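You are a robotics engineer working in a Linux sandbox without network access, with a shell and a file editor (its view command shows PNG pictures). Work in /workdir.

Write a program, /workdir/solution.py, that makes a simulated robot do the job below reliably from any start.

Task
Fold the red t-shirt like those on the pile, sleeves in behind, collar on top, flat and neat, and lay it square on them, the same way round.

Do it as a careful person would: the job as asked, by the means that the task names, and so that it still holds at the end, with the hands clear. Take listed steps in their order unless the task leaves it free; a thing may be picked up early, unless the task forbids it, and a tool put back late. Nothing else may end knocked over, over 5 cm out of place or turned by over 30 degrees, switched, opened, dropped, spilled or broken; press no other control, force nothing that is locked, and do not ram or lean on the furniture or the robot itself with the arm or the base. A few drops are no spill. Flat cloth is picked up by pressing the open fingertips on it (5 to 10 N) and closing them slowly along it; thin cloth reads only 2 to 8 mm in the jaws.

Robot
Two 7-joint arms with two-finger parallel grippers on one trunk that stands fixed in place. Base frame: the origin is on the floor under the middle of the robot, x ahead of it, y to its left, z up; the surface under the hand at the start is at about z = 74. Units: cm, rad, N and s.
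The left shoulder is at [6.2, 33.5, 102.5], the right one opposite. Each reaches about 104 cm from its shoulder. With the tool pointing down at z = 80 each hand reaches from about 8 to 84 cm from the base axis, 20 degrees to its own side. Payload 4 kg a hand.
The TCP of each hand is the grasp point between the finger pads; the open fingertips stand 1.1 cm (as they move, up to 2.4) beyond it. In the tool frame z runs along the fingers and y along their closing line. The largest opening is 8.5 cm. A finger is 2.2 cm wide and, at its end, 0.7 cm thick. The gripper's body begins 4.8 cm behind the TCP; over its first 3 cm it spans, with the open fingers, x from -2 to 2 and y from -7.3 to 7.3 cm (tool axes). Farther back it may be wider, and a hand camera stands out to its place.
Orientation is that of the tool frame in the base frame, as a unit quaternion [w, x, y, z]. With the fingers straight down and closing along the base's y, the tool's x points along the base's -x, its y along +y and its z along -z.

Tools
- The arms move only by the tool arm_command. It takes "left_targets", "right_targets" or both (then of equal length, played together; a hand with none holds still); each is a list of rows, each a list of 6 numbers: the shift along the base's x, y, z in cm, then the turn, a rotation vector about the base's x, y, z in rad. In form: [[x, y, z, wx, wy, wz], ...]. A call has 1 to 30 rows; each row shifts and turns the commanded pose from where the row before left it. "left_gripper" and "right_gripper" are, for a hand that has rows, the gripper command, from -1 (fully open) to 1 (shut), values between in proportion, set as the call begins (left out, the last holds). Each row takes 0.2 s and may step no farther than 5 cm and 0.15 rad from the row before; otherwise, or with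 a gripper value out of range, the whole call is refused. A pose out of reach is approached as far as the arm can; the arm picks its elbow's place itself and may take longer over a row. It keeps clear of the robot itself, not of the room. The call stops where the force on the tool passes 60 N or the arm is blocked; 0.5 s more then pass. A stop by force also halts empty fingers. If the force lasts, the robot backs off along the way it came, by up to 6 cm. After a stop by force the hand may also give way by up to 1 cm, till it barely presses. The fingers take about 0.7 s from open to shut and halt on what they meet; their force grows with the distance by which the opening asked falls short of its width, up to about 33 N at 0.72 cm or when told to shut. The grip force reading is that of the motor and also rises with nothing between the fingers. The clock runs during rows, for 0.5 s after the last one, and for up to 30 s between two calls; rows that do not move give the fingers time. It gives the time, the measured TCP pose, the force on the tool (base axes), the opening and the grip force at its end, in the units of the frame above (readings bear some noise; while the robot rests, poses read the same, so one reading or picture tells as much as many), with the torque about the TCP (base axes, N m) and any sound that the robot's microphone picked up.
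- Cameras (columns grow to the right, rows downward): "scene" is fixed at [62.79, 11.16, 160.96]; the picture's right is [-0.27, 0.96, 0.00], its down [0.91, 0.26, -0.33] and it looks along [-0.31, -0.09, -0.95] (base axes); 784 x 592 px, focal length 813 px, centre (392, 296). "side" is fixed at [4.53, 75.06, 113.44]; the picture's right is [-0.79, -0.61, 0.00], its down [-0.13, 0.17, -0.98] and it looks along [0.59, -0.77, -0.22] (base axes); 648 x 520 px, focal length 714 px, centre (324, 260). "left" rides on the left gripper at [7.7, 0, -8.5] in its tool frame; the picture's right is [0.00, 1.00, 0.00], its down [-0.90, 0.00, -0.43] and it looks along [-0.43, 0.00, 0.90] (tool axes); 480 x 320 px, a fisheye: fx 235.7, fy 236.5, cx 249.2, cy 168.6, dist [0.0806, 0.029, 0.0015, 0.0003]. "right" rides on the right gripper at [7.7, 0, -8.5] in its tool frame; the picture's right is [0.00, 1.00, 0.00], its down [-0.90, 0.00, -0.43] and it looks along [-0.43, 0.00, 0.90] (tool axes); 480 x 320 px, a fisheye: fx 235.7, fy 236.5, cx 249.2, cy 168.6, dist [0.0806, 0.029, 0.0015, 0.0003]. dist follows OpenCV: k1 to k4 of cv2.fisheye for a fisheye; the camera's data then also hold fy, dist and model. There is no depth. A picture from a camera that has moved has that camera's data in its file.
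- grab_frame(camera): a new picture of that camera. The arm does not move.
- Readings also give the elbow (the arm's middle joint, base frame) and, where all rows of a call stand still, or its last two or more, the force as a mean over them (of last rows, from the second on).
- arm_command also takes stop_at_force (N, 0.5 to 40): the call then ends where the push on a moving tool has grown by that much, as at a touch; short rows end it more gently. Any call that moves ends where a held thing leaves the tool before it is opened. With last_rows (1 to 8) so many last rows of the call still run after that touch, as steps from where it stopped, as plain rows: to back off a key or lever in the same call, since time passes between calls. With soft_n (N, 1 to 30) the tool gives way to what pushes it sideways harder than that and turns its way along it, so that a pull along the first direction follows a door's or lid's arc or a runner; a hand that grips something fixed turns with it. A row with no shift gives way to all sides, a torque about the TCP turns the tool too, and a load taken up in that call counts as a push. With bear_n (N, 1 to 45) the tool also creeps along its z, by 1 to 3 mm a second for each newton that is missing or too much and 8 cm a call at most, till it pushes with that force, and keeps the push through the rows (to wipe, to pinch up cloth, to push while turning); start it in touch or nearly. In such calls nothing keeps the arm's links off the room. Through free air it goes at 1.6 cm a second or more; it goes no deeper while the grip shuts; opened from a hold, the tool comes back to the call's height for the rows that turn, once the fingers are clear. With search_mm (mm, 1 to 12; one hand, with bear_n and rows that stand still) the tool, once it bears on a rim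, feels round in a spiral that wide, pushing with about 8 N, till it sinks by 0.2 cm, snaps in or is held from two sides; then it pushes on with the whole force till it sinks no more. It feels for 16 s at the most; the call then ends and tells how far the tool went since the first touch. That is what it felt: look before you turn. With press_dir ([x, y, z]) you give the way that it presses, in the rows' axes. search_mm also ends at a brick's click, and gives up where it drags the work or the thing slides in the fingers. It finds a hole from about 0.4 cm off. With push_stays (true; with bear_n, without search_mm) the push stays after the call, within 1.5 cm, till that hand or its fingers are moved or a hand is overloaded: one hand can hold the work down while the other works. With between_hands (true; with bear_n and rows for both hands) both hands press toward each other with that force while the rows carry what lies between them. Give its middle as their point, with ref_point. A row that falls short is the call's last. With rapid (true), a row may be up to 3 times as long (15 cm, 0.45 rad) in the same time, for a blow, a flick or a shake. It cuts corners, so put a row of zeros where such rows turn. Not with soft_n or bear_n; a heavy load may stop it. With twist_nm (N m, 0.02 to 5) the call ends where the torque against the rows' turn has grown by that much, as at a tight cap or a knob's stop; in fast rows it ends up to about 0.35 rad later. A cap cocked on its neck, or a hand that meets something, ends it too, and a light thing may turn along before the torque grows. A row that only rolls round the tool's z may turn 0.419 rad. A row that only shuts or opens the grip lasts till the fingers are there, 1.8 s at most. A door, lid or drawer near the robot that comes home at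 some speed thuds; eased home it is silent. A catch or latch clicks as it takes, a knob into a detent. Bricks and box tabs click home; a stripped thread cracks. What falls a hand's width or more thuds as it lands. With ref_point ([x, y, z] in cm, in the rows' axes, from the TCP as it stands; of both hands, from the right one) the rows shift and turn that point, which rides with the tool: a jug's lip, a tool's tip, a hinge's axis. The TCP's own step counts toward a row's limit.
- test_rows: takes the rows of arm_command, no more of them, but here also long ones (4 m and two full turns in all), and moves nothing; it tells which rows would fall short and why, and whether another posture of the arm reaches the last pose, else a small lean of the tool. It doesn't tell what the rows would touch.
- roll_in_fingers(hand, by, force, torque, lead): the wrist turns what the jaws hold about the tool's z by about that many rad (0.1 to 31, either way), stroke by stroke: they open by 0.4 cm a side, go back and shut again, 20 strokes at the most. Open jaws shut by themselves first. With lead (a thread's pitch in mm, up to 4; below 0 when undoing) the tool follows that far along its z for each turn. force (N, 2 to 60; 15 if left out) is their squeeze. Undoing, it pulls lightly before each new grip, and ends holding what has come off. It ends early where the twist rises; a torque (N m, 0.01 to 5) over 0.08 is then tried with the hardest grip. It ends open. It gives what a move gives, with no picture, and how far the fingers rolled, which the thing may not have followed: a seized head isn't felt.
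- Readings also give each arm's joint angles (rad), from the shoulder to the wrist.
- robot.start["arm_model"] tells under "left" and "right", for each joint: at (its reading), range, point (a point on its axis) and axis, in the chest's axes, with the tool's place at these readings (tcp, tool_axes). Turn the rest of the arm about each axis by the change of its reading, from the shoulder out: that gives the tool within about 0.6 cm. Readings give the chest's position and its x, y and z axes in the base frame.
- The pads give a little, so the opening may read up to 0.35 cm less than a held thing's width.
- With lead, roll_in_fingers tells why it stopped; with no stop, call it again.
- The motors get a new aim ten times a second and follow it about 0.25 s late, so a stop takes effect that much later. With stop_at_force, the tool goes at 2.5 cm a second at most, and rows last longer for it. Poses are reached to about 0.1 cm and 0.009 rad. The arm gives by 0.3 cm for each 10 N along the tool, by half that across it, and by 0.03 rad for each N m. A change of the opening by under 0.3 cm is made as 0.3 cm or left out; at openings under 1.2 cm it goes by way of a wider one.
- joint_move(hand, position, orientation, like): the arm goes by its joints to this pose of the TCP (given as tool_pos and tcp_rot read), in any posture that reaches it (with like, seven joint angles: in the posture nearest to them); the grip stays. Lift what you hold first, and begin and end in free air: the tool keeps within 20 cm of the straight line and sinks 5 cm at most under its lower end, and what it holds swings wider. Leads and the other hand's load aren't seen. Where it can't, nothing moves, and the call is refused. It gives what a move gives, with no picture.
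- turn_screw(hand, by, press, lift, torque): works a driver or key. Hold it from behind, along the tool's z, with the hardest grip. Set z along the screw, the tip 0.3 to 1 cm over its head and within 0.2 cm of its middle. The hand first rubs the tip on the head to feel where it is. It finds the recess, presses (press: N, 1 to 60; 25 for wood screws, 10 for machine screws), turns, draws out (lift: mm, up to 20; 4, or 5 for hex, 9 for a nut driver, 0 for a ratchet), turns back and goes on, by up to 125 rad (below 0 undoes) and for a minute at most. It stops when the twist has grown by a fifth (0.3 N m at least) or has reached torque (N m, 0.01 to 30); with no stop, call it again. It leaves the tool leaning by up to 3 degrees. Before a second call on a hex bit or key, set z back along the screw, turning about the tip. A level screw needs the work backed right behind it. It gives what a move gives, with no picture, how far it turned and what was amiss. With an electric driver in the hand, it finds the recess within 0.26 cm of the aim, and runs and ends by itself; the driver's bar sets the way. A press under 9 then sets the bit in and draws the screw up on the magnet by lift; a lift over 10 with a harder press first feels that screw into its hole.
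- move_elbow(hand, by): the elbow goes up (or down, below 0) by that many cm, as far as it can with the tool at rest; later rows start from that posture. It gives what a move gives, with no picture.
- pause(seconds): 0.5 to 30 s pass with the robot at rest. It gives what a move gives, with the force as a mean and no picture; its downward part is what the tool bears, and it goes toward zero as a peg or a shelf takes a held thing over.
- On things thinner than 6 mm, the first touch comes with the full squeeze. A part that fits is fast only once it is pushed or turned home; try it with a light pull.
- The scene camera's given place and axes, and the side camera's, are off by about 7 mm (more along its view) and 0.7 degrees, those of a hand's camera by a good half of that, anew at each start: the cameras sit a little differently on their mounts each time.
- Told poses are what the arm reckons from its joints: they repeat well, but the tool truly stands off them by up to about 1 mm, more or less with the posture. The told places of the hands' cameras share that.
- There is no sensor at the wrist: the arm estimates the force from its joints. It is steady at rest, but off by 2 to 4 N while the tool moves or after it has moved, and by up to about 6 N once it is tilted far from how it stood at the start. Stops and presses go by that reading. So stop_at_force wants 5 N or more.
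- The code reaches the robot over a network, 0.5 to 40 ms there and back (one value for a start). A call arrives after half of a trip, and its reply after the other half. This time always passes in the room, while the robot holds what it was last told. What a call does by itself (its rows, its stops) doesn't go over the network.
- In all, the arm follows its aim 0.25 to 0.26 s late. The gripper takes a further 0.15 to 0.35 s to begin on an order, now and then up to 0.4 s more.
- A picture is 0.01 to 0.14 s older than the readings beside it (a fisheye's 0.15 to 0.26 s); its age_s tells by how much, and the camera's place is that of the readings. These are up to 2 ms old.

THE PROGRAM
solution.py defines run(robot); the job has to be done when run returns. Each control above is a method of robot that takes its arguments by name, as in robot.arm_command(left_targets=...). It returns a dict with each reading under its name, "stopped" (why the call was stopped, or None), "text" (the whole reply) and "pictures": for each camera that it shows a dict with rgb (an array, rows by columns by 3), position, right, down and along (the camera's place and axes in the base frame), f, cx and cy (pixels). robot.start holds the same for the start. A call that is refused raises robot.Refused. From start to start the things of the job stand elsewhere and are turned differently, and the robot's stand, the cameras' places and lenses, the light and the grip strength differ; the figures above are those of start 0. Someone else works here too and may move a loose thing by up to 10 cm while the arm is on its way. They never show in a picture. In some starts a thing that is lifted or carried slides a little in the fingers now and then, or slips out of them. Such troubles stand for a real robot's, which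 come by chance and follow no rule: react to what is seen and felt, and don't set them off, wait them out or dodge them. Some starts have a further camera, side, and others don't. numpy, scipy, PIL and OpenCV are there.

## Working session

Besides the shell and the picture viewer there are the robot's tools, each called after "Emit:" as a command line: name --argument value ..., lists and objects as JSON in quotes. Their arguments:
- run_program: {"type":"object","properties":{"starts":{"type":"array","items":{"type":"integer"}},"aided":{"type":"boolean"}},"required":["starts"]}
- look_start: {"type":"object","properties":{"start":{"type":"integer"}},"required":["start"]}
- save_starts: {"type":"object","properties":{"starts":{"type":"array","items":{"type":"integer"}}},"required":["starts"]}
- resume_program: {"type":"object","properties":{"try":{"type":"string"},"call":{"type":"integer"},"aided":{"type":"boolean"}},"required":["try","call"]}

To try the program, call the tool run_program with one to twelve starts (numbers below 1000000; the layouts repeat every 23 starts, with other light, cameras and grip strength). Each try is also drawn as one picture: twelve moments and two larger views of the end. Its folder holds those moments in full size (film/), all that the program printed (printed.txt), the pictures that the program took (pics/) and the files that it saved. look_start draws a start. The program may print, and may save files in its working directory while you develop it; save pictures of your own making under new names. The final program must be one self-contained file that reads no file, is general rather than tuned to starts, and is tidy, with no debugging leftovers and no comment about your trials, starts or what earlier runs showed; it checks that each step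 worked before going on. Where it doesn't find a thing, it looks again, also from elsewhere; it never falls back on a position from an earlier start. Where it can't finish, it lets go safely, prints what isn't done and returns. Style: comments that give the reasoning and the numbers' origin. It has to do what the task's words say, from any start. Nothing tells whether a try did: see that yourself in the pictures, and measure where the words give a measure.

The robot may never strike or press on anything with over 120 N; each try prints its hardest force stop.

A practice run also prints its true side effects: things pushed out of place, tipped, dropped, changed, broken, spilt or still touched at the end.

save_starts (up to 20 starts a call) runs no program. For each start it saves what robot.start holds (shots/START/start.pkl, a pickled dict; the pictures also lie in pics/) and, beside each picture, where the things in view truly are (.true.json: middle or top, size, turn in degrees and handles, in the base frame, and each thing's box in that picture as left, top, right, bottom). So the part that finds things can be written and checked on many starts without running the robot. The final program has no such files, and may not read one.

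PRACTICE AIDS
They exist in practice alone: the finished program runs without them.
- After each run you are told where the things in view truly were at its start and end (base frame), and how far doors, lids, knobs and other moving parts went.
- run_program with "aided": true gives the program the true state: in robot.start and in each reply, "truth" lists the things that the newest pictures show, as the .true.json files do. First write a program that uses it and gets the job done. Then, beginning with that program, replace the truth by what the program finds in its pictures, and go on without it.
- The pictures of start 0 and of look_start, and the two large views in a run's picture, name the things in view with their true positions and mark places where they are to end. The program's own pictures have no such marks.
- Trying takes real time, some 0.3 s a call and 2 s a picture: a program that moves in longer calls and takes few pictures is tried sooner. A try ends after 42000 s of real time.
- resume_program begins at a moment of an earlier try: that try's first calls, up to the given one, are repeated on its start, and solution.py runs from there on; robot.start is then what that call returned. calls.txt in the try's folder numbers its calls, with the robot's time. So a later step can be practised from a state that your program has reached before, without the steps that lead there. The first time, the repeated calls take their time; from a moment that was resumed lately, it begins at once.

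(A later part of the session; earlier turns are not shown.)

View /workdir/w/z1.png

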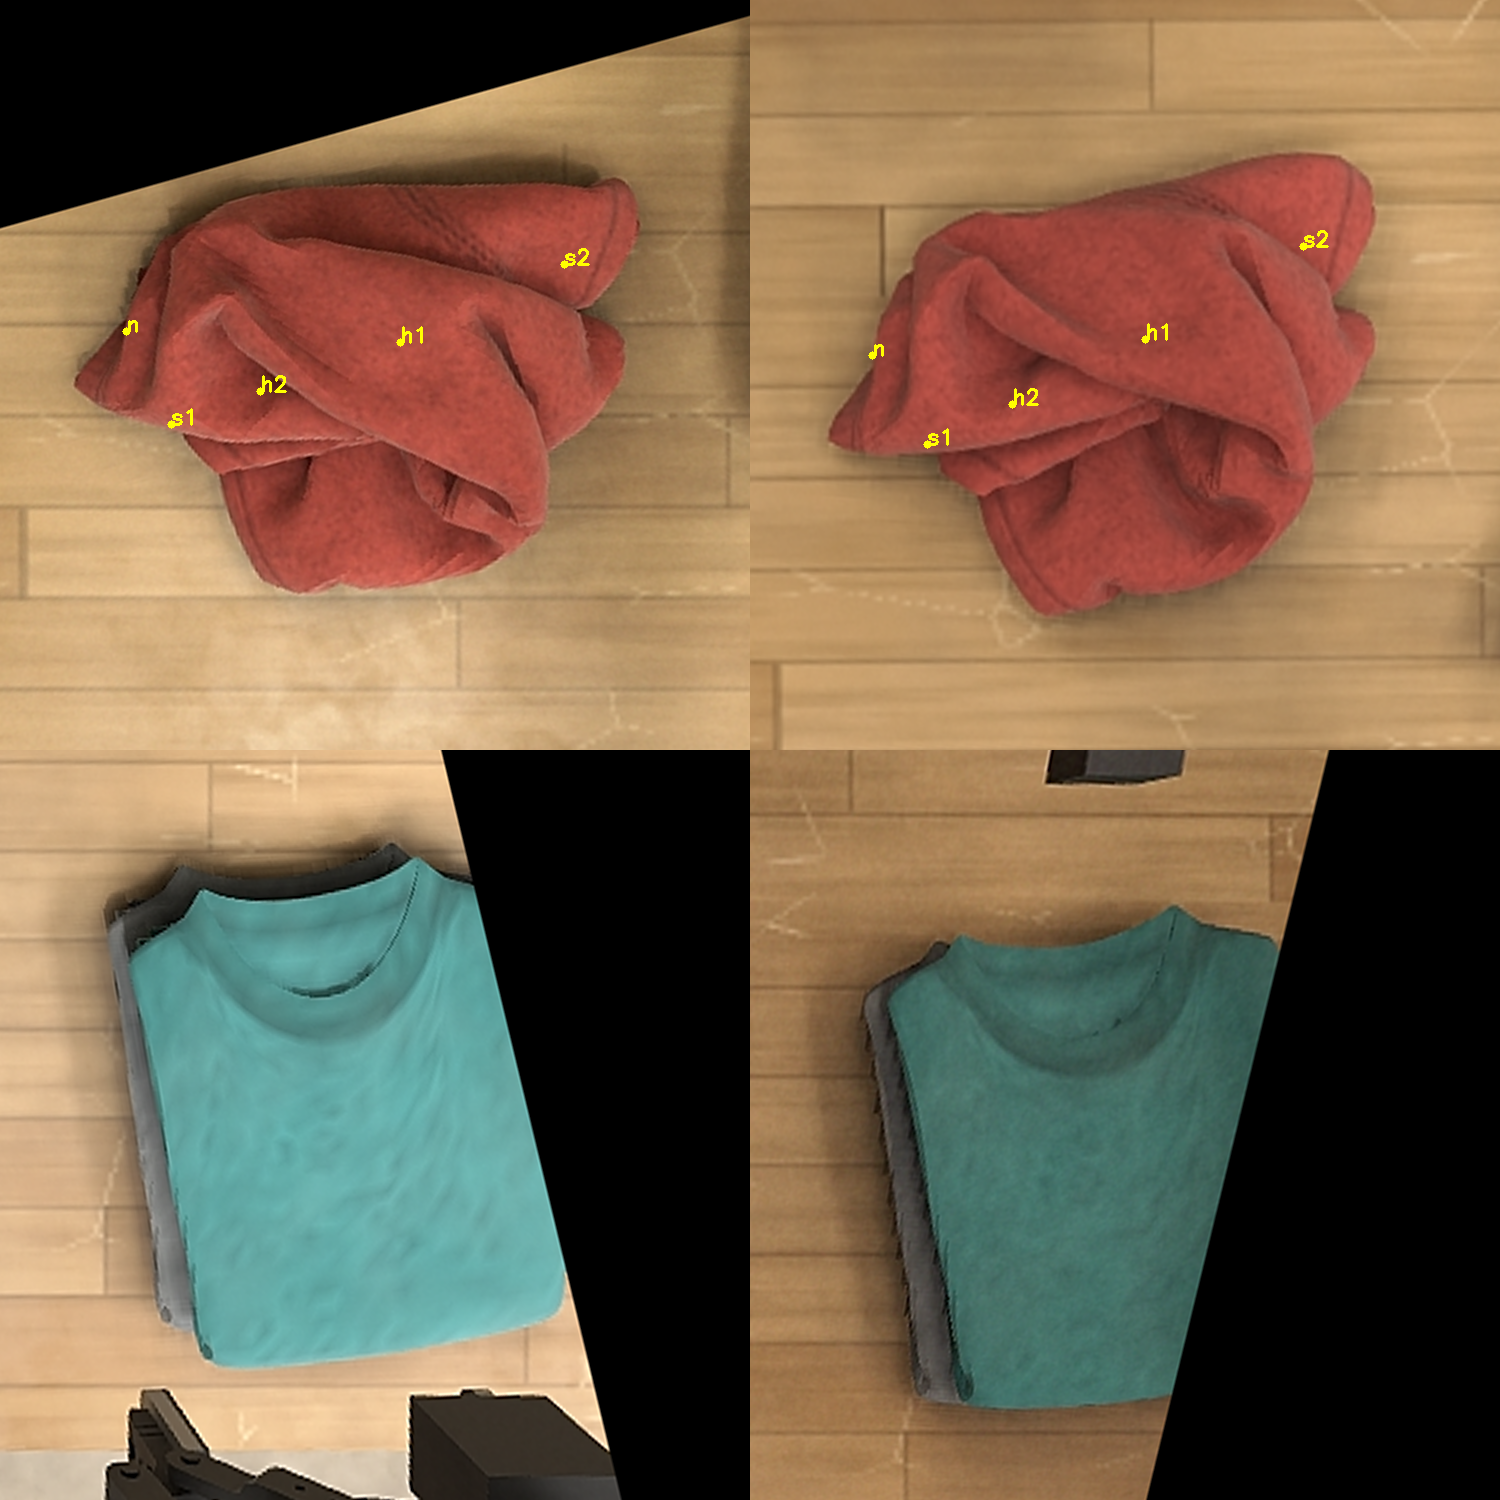

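```bash
cd /workdir; cat > lib0.py <<'E'
import time, json, numpy as np, cv2
from scipy.spatial.transform import Rotation as Rot
UP=np.array([0,0,1.0])
SH={'left':np.array([6.1,33.3,102.5]),'right':np.array([6.1,-33.3,102.5])}
def unit(a): return np.array([np.cos(a),np.sin(a),0.0])
def wrap(a): return (a+np.pi)%(2*np.pi)-np.pi
def frame(heading,tilt):
    h=unit(heading); z=-UP*np.cos(tilt)+h*np.sin(tilt); y=np.cross(h,UP)
    return np.stack([np.cross(y,z),y,z],1)
def azim(hand,p): d=np.asarray(p)[:2]-SH[hand][:2]; return np.arctan2(d[1],d[0])
def tip_len(w): return np.interp(w,[0,2,4,6,8.5],[2.4,2.35,2.15,1.8,1.1])
def cmd(w): return float(np.clip(1-2*w/8.5,-1,1))
class R:
    def __init__(s,robot):
        s.robot=robot; s.r=robot.start; s.t0=time.time(); s.head={}
        for h in SH:
            s.head[h]=azim(h,s.r[h+'_tool_pos'])+s.r[h+'_joint angles'][6]
    def pose(s,h):
        q=s.r[h+'_tcp_rot']; M=Rot.from_quat(q[1:]+q[:1]).as_matrix()
        a=np.arctan2(M[0,1],-M[1,1]); a=s.head[h]+wrap(a-s.head[h]); s.head[h]=a
        return np.array(list(s.r[h+'_tool_pos'])+[a,np.arctan2(M[:,2]@unit(a),-M[2,2])]),M
    def move(s,paths,grip=None,step=4.8,turn=0.14,hold=0,tag='',**kw):
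        rows={h:[] for h in paths}; cur={h:s.pose(h) for h in paths}
        prev={h:cur[h][0] for h in paths}; M={h:cur[h][1] for h in paths}
        for k in range(len(next(iter(paths.values())))):
            n=1
            for h in paths:
                d=np.array(paths[h][k])-prev[h]
                n=max(n,int(np.ceil(np.linalg.norm(d[:3])/step)),int(np.ceil(np.hypot(d[3],d[4])/turn)))
            for h in paths:
                d=np.array(paths[h][k])-prev[h]
                for i in range(1,n+1):
                    p=prev[h]+d*i/n; N=frame(p[3],p[4])
                    rows[h].append([float(v) for v in list(d[:3]/n)+list(Rot.from_matrix(N@M[h].T).as_rotvec())]); M[h]=N
                prev[h]=np.array(paths[h][k],float)
        for h in paths: rows[h]+=[[0.0]*6]*hold
        n=len(next(iter(rows.values())))
        for i in range(0,n,30):
            a={h+'_targets':rows[h][i:i+30] for h in paths}
            for h,g in (grip or {}).items(): a[h+'_gripper']=cmd(g)
            s.call(tag,**a,**kw)
        for h in paths: s.head[h]=prev[h][3]
    def still(s,hands,n,grip=None,tag='',**kw):
        a={h+'_targets':[[0.0]*6]*n for h in hands}
        for h,g in (grip or {}).items(): a[h+'_gripper']=cmd(g)
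        s.call(tag,**a,**kw)
    def call(s,tag,**a):
        t=time.time(); t1=s.r['time']; s.r=s.robot.arm_command(**a); r=s.r
        hs=[h for h in SH if h+'_targets' in a]
        print(f"[{tag}] t={r['time']} dt={r['time']-t1:.1f} rows={len(a[hs[0]+'_targets'])} real={time.time()-t:.0f} stop={r['stopped']}",*[f"{h[0].upper()} {r[h+'_tool_pos']} F{r[h+'_force']} w={r[h+'_gripper_width']} g={r[h+'_gripper_force']}" for h in hs],flush=True)
        for l in r['text'].split('\n'):
            if not any(l.startswith(x) for x in ('time','left_','right_','chest','left joints','right joints')): print('    ',l)
    def pic(s,*cams):
        out=[]
        for c in cams:
            r=s.robot.grab_frame(camera=c); out.append(r['pictures'][c])
            for t in r.get('truth',[]):
                if t['name'].startswith('red'): s.truth=t
        if hasattr(s,'truth'): print('   truth',cams,s.truth['own_corners'],s.truth['neck'],s.truth['lies_open'],s.truth['centre'],flush=True)
        return out
E
cat > solution.py <<'E'
from lib0 import *
def run(robot):
    s=R(robot); print('wall',time.time())
    t=[x for x in robot.start['truth'] if x['name'].startswith('red')][0]
    a=complex(*t['own_corners'][3][:2]); b=complex(*t['neck'][:2])
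    a0=58.7-0.7j; b0=55.7+19j; k=(b-a)/(b0-a0); k/=abs(k)
    T=lambda z:a+(z-a0)*k
    key=round(t['centre'][0],1)
    # point, outward direction, closing along(0)/across(1) the outward direction
    pt,out,mode={53.6:(60.2-1.5j,-1.2,1),59.5:(53.8+19.3j,1.6,1),56.3:(47.0+12.3j,2.2,0),52.0:(60.2-1.5j,-1.2,0)}[key]
    p=T(pt); out+=np.angle(k); h='right'
    hd=out+(np.pi/2 if mode==0 else 0); az=azim(h,[p.real,p.imag]); hd=az+(hd-az+np.pi/2)%np.pi-np.pi/2
    s.move({h:[[p.real,p.imag,86,hd,0]],'left':[[45,45,105,0,0.3]]},grip={h:4.5},tag='over')
    s.pic(h)
    s.move({h:[[p.real,p.imag,76.3,hd,0]]},tag='down')
    s.still([h],4,grip={h:0},bear_n=7,tag='pinch')
    s.pic(h)
    s.move({h:[[p.real,p.imag,95,hd,0],[52,5,138,0.7,1.0]]},tag='lift')
    s.pic(h,'left','side','scene')
    print('wall',time.time())
E
```

```text
(no output)
```

Emit:
run_program --starts '[0,5,6,21]' --aided true

```text
start 0: the program crashed; ended at 0 s after 0 calls; force stops 0; side effects: none; picture: runs/004_start0/film.png
truly, at the start (base frame, cm): red t-shirt middle [53.6, 7.7, 76.6], its own corners (two of the hem, then the upper outer ends) [[55.2, 6.7, 74.1], [53.0, 13.0, 74.1], [51.5, 17.0, 74.5], [58.7, -0.7, 74.1]], the middle of its top edge [55.7, 19.0, 74.1], 24% lying open; folded teal t-shirt middle [58.7, -20.1, 77.1], turned -97.0 degrees; folded grey t-shirt middle [59.6, -20.5, 75.0], turned -100.0 degrees
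truly, at the end (base frame, cm): red t-shirt middle [53.6, 7.7, 76.6], its own corners (two of the hem, then the upper outer ends) [[55.2, 6.7, 74.1], [53.0, 13.0, 74.1], [51.5, 17.0, 74.5], [58.7, -0.7, 74.1]], the middle of its top edge [55.7, 19.0, 74.1], 24% lying open; folded teal t-shirt middle [58.7, -20.1, 77.1], turned -97.0 degrees; folded grey t-shirt middle [59.6, -20.5, 75.0], turned -100.0 degrees
Traceback (most recent call last):
  File "solution.py", line 1, in <module>
    from lib0 import *
ModuleNotFoundError: No module named 'lib0'

start 5: the program crashed; ended at 0 s after 0 calls; force stops 0; side effects: none; picture: runs/004_start5/film.png
truly, at the start (base frame, cm): red t-shirt middle [59.5, 2.8, 76.6], its own corners (two of the hem, then the upper outer ends) [[61.2, 2.0, 74.1], [58.3, 8.0, 74.1], [56.5, 11.8, 74.5], [65.4, -5.1, 74.1]], the middle of its top edge [60.5, 14.3, 74.1], 24% lying open; folded teal t-shirt middle [51.6, -26.6, 77.1], turned -116.0 degrees; folded grey t-shirt middle [52.5, -26.2, 75.0], turned -119.0 degrees
truly, at the end (base frame, cm): red t-shirt middle [59.5, 2.8, 76.6], its own corners (two of the hem, then the upper outer ends) [[61.2, 2.0, 74.1], [58.3, 8.0, 74.1], [56.5, 11.8, 74.5], [65.4, -5.1, 74.1]], the middle of its top edge [60.5, 14.3, 74.1], 24% lying open; folded teal t-shirt middle [51.6, -26.6, 77.1], turned -116.0 degrees; folded grey t-shirt middle [52.5, -26.2, 75.0], turned -119.0 degrees
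Traceback (most recent call last):
  File "solution.py", line 1, in <module>
    from lib0 import *
ModuleNotFoundError: No module named 'lib0'

start 6: the program crashed; ended at 0 s after 0 calls; force stops 0; side effects: none; picture: runs/004_start6/film.png
truly, at the start (base frame, cm): red t-shirt middle [56.3, 5.4, 76.6], its own corners (two of the hem, then the upper outer ends) [[58.1, 4.8, 74.1], [54.4, 10.4, 74.1], [52.1, 13.9, 74.5], [63.3, -1.7, 74.1]], the middle of its top edge [55.7, 16.8, 74.1], 24% lying open; folded teal t-shirt middle [48.2, -31.2, 77.1], turned -61.0 degrees; folded grey t-shirt middle [48.9, -30.7, 75.0], turned -64.0 degrees
truly, at the end (base frame, cm): red t-shirt middle [56.3, 5.4, 76.6], its own corners (two of the hem, then the upper outer ends) [[58.1, 4.8, 74.1], [54.4, 10.4, 74.1], [52.1, 13.9, 74.5], [63.3, -1.7, 74.1]], the middle of its top edge [55.7, 16.8, 74.1], 24% lying open; folded teal t-shirt middle [48.2, -31.2, 77.1], turned -61.0 degrees; folded grey t-shirt middle [48.9, -30.7, 75.0], turned -64.0 degrees
Traceback (most recent call last):
  File "solution.py", line 1, in <module>
    from lib0 import *
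ModuleNotFoundError: No module named 'lib0'

start 21: the program crashed; ended at 0 s after 0 calls; force stops 0; side effects: none; picture: runs/004_start21/film.png
truly, at the start (base frame, cm): red t-shirt middle [52.0, -8.0, 76.6], its own corners (two of the hem, then the upper outer ends) [[53.7, -8.8, 74.1], [50.5, -2.9, 74.1], [48.5, 0.8, 74.5], [58.3, -15.6, 74.1]], the middle of its top edge [52.4, 3.5, 74.1], 24% lying open; folded teal t-shirt middle [45.1, -38.9, 77.1], turned -82.0 degrees; folded grey t-shirt middle [46.3, -37.9, 75.0], turned -85.0 degrees
truly, at the end (base frame, cm): red t-shirt middle [52.0, -8.0, 76.6], its own corners (two of the hem, then the upper outer ends) [[53.7, -8.8, 74.1], [50.5, -2.9, 74.1], [48.5, 0.8, 74.5], [58.3, -15.6, 74.1]], the middle of its top edge [52.4, 3.5, 74.1], 24% lying open; folded teal t-shirt middle [45.1, -38.9, 77.1], turned -82.0 degrees; folded grey t-shirt middle [46.3, -37.9, 75.0], turned -85.0 degrees
Traceback (most recent call last):
  File "solution.py", line 1, in <module>
    from lib0 import *
ModuleNotFoundError: No module named 'lib0'
```

```bash
cd /workdir; ls runs; tail -n 30 runs/*[4-9]_start*/printed.txt
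```

```text
003_start0
004_start0
004_start21
004_start5
004_start6
==> runs/004_start0/printed.txt <==
Traceback (most recent call last):
  File "solution.py", line 1, in <module>
    from lib0 import *
ModuleNotFoundError: No module named 'lib0'

==> runs/004_start21/printed.txt <==
Traceback (most recent call last):
  File "solution.py", line 1, in <module>
    from lib0 import *
ModuleNotFoundError: No module named 'lib0'

==> runs/004_start5/printed.txt <==
Traceback (most recent call last):
  File "solution.py", line 1, in <module>
    from lib0 import *
ModuleNotFoundError: No module named 'lib0'

==> runs/004_start6/printed.txt <==
Traceback (most recent call last):
  File "solution.py", line 1, in <module>
    from lib0 import *
ModuleNotFoundError: No module named 'lib0'
```

```bash
cd /workdir; mv lib0.py w/; tail -n +2 solution.py > w/e2.py; cat w/lib0.py w/e2.py > solution.py; (for i in $(seq 1 100); do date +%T; ps aux --sort=-%cpu | head -6 | cut -c1-150; sleep 20; done > w/ps.log 2>&1 &) 
```

```text
(no output)
```

Emit:
run_program --starts '[0,5,6,21]' --aided true

```text
start 0: the program ran to its end; ended at 14 s after 10 calls; force stops 0; side effects: wash tee is still touched; picture: runs/005_start0/film.png
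truly, at the start (base frame, cm): red t-shirt middle [53.6, 7.7, 76.6], its own corners (two of the hem, then the upper outer ends) [[55.2, 6.7, 74.1], [53.0, 13.0, 74.1], [51.5, 17.0, 74.5], [58.7, -0.7, 74.1]], the middle of its top edge [55.7, 19.0, 74.1], 24% lying open; folded teal t-shirt middle [58.7, -20.1, 77.1], turned -97.0 degrees; folded grey t-shirt middle [59.6, -20.5, 75.0], turned -100.0 degrees
truly, at the end (base frame, cm): red t-shirt middle [54.4, 8.2, 118.8], its own corners (two of the hem, then the upper outer ends) [[59.4, 3.5, 114.7], [48.4, 9.0, 99.0], [55.3, 13.2, 97.7], [53.5, 6.5, 136.9]], the middle of its top edge [59.1, 5.2, 118.1], 11% lying open
wall 1798490860.014294
[over] t=2.5 dt=2.5 rows=23 real=7 stop=None L [52.02, 42.06, 101.34] F[-1.4, -0.9, 1.4] w=8.53 g=0.1 R [46.45, -2.36, 95.63] F[0.5, -0.2, 1.0] w=4.52 g=0.1
     left hand out of reach, approached as far as the arm can: row 9 (row 9: joint 6, 7 at its end (1 is at the shoulder); short by 0.5 cm and 0.14 rad)
   truth ('right',) [[55.2, 6.7, 74.1], [53.0, 13.0, 74.1], [51.5, 17.0, 74.5], [58.7, -0.7, 74.1]] [55.7, 19.0, 74.1] 0.24 [53.6, 7.7, 76.6]
[down] t=4.2 dt=1.7 rows=6 real=48 stop=None R [60.27, -1.46, 76.4] F[1.5, 1.0, 5.9] w=4.6 g=1.3
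[pinch] t=10.3 dt=6.1 rows=4 real=430 stop=None R [60.47, -1.43, 76.65] F[1.9, 0.3, 6.3] w=0.6 g=8.3
   truth ('right',) [[55.2, 6.7, 74.1], [53.0, 13.0, 74.1], [51.5, 16.9, 74.6], [60.1, -0.9, 74.4]] [55.8, 18.8, 74.1] 0.24 [53.9, 7.6, 76.4]
[lift] t=14.1 dt=3.8 rows=16 real=230 stop=None R [51.74, 4.87, 137.58] F[-0.8, -2.4, -0.9] w=0.44 g=33.1
   truth ('right', 'left', 'side', 'scene') [[59.3, 3.5, 114.7], [48.4, 9.0, 98.9], [55.4, 13.2, 97.7], [53.5, 6.5, 136.9]] [59.2, 5.2, 118.1] 0.11 [54.4, 8.2, 118.8]
wall 1798491590.3421602

start 5: the program ran to its end; ended at 8 s after 10 calls; force stops 0; side effects: wash tee is still touched; picture: runs/005_start5/film.png
truly, at the start (base frame, cm): red t-shirt middle [59.5, 2.8, 76.6], its own corners (two of the hem, then the upper outer ends) [[61.2, 2.0, 74.1], [58.3, 8.0, 74.1], [56.5, 11.8, 74.5], [65.4, -5.1, 74.1]], the middle of its top edge [60.5, 14.3, 74.1], 24% lying open; folded teal t-shirt middle [51.6, -26.6, 77.1], turned -116.0 degrees; folded grey t-shirt middle [52.5, -26.2, 75.0], turned -119.0 degrees
truly, at the end (base frame, cm): red t-shirt middle [59.2, 7.1, 80.2], its own corners (two of the hem, then the upper outer ends) [[61.1, 4.5, 74.1], [56.2, 9.9, 74.1], [57.9, 13.2, 77.9], [66.8, 1.5, 74.1]], the middle of its top edge [56.8, 17.2, 87.3], 22% lying open; folded teal t-shirt middle [51.6, -26.6, 77.1], turned -116.0 degrees; folded grey t-shirt middle [52.5, -26.2, 75.0], turned -119.0 degrees
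wall 1798490857.1949143
[over] t=2.2 dt=2.2 rows=23 real=6 stop=None L [45.26, 34.45, 106.38] F[-0.4, 0.8, -0.2] w=8.5 g=0.1 R [53.88, -6.55, 97.92] F[0.5, -0.6, 1.3] w=4.51 g=0.1
     left hand out of reach, approached as far as the arm can: row 8 (row 8: joint 6, 7 at its end (1 is at the shoulder); short by 0.7 cm and 0.14 rad)
   truth ('right',) [[61.2, 2.0, 74.1], [58.3, 8.0, 74.1], [56.5, 11.8, 74.5], [65.4, -5.1, 74.1]] [60.5, 14.3, 74.1] 0.24 [59.5, 2.8, 76.6]
[down] t=4.2 dt=2.0 rows=7 real=62 stop=None R [58.69, 14.43, 76.63] F[1.7, 0.5, 4.9] w=4.58 g=0.5
[pinch] t=6.1 dt=1.9 rows=4 real=139 stop=None R [58.75, 14.51, 76.82] F[0.4, -1.6, 7.7] w=0.38 g=37.8
   truth ('right',) [[61.3, 2.9, 74.1], [57.6, 8.7, 74.1], [55.4, 12.8, 74.3], [65.7, -4.7, 74.1]] [59.2, 15.4, 74.1] 0.24 [59.8, 4.8, 76.1]
[lift] t=8.0 dt=1.9 rows=15 real=138 stop=None R [58.31, 14.05, 92.29] F[0.3, 0.8, -0.5] w=0.38 g=37.6
     right hand out of reach, approached as far as the arm can: row 4 (row 4: joint 4 at its end (1 is at the shoulder); short by 2.2 cm and 0.0 rad)
   truth ('right', 'left', 'side', 'scene') [[61.1, 4.5, 74.1], [56.2, 9.9, 74.1], [57.9, 13.3, 77.9], [66.8, 1.5, 74.1]] [56.8, 17.2, 87.3] 0.22 [59.2, 7.1, 80.2]
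wall 1798491236.3564267

start 6: the program ran to its end; ended at 12 s after 10 calls; force stops 0; side effects: wash tee is still touched; picture: runs/005_start6/film.png
truly, at the start (base frame, cm): red t-shirt middle [56.3, 5.4, 76.6], its own corners (two of the hem, then the upper outer ends) [[58.1, 4.8, 74.1], [54.4, 10.4, 74.1], [52.1, 13.9, 74.5], [63.3, -1.7, 74.1]], the middle of its top edge [55.7, 16.8, 74.1], 24% lying open; folded teal t-shirt middle [48.2, -31.2, 77.1], turned -61.0 degrees; folded grey t-shirt middle [48.9, -30.7, 75.0], turned -64.0 degrees
truly, at the end (base frame, cm): red t-shirt middle [54.7, 6.0, 116.7], its own corners (two of the hem, then the upper outer ends) [[50.7, 12.9, 127.2], [55.3, 11.7, 133.9], [62.9, 1.7, 106.3], [51.2, 10.7, 98.1]], the middle of its top edge [56.9, 6.6, 100.3], 10% lying open
wall 1798490856.9379215
[over] t=2.6 dt=2.6 rows=23 real=7 stop=None L [47.09, 31.25, 106.65] F[-0.7, 0.4, 1.0] w=8.52 g=0.0 R [51.23, -6.09, 95.48] F[-0.1, -1.6, -0.1] w=4.52 g=0.0
     left hand out of reach, approached as far as the arm can: row 8 (row 8: joint 6, 7 at its end (1 is at the shoulder); short by 0.8 cm and 0.122 rad)
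   truth ('right',) [[58.1, 4.8, 74.1], [54.4, 10.4, 74.1], [52.1, 13.9, 74.5], [63.3, -1.7, 74.1]] [55.7, 16.8, 74.1] 0.24 [56.3, 5.4, 76.6]
[down] t=5.3 dt=2.7 rows=11 real=73 stop=None R [48.98, 8.24, 76.74] F[-1.1, -2.5, 5.6] w=4.56 g=1.2
[pinch] t=8.2 dt=2.9 rows=4 real=223 stop=None R [49.08, 8.45, 76.96] F[0.5, 0.2, 6.8] w=0.48 g=17.9
   truth ('right',) [[57.1, 5.6, 74.1], [53.7, 11.7, 74.1], [51.7, 15.5, 74.5], [62.9, -1.7, 74.1]] [55.5, 17.8, 74.2] 0.23 [55.3, 6.5, 76.4]
[lift] t=11.5 dt=3.3 rows=14 real=229 stop=None R [51.71, 4.75, 137.42] F[0.9, 0.9, -1.4] w=0.4 g=29.6
   truth ('right', 'left', 'side', 'scene') [[50.7, 12.9, 127.2], [55.3, 11.7, 133.9], [62.9, 1.7, 106.3], [51.2, 10.7, 98.1]] [56.9, 6.6, 100.3] 0.1 [54.7, 6.0, 116.7]
wall 1798491403.0106378

start 21: the program ran to its end; ended at 15 s after 10 calls; force stops 0; side effects: wash tee is still touched; picture: runs/005_start21/film.png
truly, at the start (base frame, cm): red t-shirt middle [52.0, -8.0, 76.6], its own corners (two of the hem, then the upper outer ends) [[53.7, -8.8, 74.1], [50.5, -2.9, 74.1], [48.5, 0.8, 74.5], [58.3, -15.6, 74.1]], the middle of its top edge [52.4, 3.5, 74.1], 24% lying open; folded teal t-shirt middle [45.1, -38.9, 77.1], turned -82.0 degrees; folded grey t-shirt middle [46.3, -37.9, 75.0], turned -85.0 degrees
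truly, at the end (base frame, cm): red t-shirt middle [53.7, 8.7, 115.4], its own corners (two of the hem, then the upper outer ends) [[56.9, 0.6, 109.8], [52.1, 8.6, 93.8], [52.1, 11.4, 94.8], [52.9, 5.8, 135.1]], the middle of its top edge [53.7, 14.2, 117.1], 13% lying open
wall 1798490856.9627938
[over] t=2.5 dt=2.5 rows=23 real=7 stop=None L [48.65, 28.09, 101.99] F[1.0, 0.1, 0.8] w=8.52 g=0.0 R [53.95, -19.24, 97.2] F[0.1, -2.0, 2.4] w=4.51 g=0.1
     left hand out of reach, approached as far as the arm can: row 9 (row 9: joint 6, 7 at its end (1 is at the shoulder); short by 1.3 cm and 0.14 rad)
   truth ('right',) [[53.7, -8.8, 74.1], [50.5, -2.9, 74.1], [48.5, 0.8, 74.5], [58.3, -15.6, 74.1]] [52.4, 3.5, 74.1] 0.24 [52.0, -8.0, 76.6]
[down] t=5.4 dt=2.9 rows=12 real=60 stop=None R [60.04, -16.11, 76.54] F[-0.5, -0.7, 7.0] w=4.56 g=0.7
[pinch] t=11.6 dt=6.2 rows=4 real=437 stop=None R [60.09, -16.03, 76.77] F[0.2, 1.5, 7.0] w=0.6 g=21.2
   truth ('right',) [[53.7, -8.8, 74.1], [50.5, -2.9, 74.1], [48.5, 0.8, 74.6], [58.8, -16.8, 74.1]] [52.6, 3.0, 74.2] 0.25 [52.4, -8.2, 76.3]
[lift] t=15.2 dt=3.6 rows=15 real=215 stop=None R [51.78, 4.89, 137.75] F[-1.2, -5.7, -0.9] w=0.53 g=42.5
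   truth ('right', 'left', 'side', 'scene') [[56.8, 0.7, 109.8], [52.0, 8.6, 93.9], [52.1, 11.5, 94.8], [52.9, 5.8, 135.1]] [53.7, 14.2, 117.1] 0.13 [53.7, 8.7, 115.4]
wall 1798491591.2976053
```

```bash
cd /workdir; ls runs; grep wall runs/005*/printed.txt
```

```text
003_start0
004_start0
004_start21
004_start5
004_start6
005_start0
005_start21
005_start5
005_start6
runs/005_start0/printed.txt:wall 1798490860.014294
runs/005_start0/printed.txt:wall 1798491590.3421602
runs/005_start21/printed.txt:wall 1798490856.9627938
runs/005_start21/printed.txt:wall 1798491591.2976053
runs/005_start5/printed.txt:wall 1798490857.1949143
runs/005_start5/printed.txt:wall 1798491236.3564267
runs/005_start6/printed.txt:wall 1798490856.9379215
runs/005_start6/printed.txt:wall 1798491403.0106378
```

```bash
cd /workdir; head -20 w/ps.log; cat > w/sheet.py <<'E'
import sys,glob,cv2,numpy as np,os
# sheet.py out cols w h files...
out,cols,w,h=sys.argv[1],int(sys.argv[2]),int(sys.argv[3]),int(sys.argv[4])
ims=[]
for f in sys.argv[5:]:
    im=cv2.imread(f); k=min(w/im.shape[1],h/im.shape[0]); im=cv2.resize(im,None,fx=k,fy=k,interpolation=cv2.INTER_AREA if k<1 else cv2.INTER_CUBIC)
    o=np.zeros((h,w,3),np.uint8); o[:im.shape[0],:im.shape[1]]=im[:h,:w]
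    p=f.split('/'); cv2.putText(o,(p[1] if len(p)>2 else '')+' '+p[-1][:-4],(3,14),0,0.45,(0,255,255),1); ims.append(o)
while len(ims)%cols: ims.append(0*ims[0])
cv2.imwrite(out,np.vstack([np.hstack(ims[i:i+cols]) for i in range(0,len(ims),cols)]))
E
ls runs/005_start0/pics/*.png; python3 w/sheet.py w/s.png 4 480 360 $(for s in 0 6 21; do ls runs/005_start$s/pics/0{05,08,09,10}*.png; done)
```

```text
20:46:48
USER       PID %CPU %MEM    VSZ   RSS TTY      STAT START   TIME COMMAND
root         1  0.3  0.3  65044 12644 ?        S<Ll 20:21   0:04 /process_api --firecracker-init --addr 0.0.0.0:2024 --max-ws-buffer-size 32768 --bloc
root      1027  0.1  0.0      0     0 ?        I    20:39   0:00 [kdamond.0]
root      1158  0.0  0.0      0     0 ?        I    20:45   0:00 [kworker/0:1-events]
root       343  0.0  0.0      0     0 ?        I    20:21   0:00 [kworker/1:2-events]
20:47:08
USER       PID %CPU %MEM    VSZ   RSS TTY      STAT START   TIME COMMAND
root         1  0.3  0.3  65044 12640 ?        S<Ll 20:21   0:04 /process_api --firecracker-init --addr 0.0.0.0:2024 --max-ws-buffer-size 32768 --bloc
root      1027  0.1  0.0      0     0 ?        I    20:39   0:00 [kdamond.0]
root      1158  0.0  0.0      0     0 ?        I    20:45   0:00 [kworker/0:1-cgroup_pidlist_destroy]
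root       343  0.0  0.0      0     0 ?        I    20:21   0:00 [kworker/1:2-events]
20:47:28
USER       PID %CPU %MEM    VSZ   RSS TTY      STAT START   TIME COMMAND
root         1  0.3  0.3  65044 12640 ?        S<Ll 20:21   0:04 /process_api --firecracker-init --addr 0.0.0.0:2024 --max-ws-buffer-size 32768 --bloc
root      1027  0.1  0.0      0     0 ?        I    20:39   0:00 [kdamond.0]
root       343  0.0  0.0      0     0 ?        I    20:21   0:00 [kworker/1:2-mm_percpu_wq]
runs/005_start0/pics/000_left.png
runs/005_start0/pics/000_right.png
runs/005_start0/pics/000_scene.png
runs/005_start0/pics/000_side.png
runs/005_start0/pics/002_right.png
runs/005_start0/pics/006_right.png
runs/005_start0/pics/008_right.png
runs/005_start0/pics/009_left.png
runs/005_start0/pics/010_side.png
runs/005_start0/pics/011_scene.pngls: cannot access 'runs/005_start0/pics/005*.png': No such file or directory
ls: cannot access 'runs/005_start6/pics/005*.png': No such file or directory
ls: cannot access 'runs/005_start6/pics/008*.png': No such file or directory
ls: cannot access 'runs/005_start21/pics/005*.png': No such file or directory
ls: cannot access 'runs/005_start21/pics/008*.png': No such file or directory
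```

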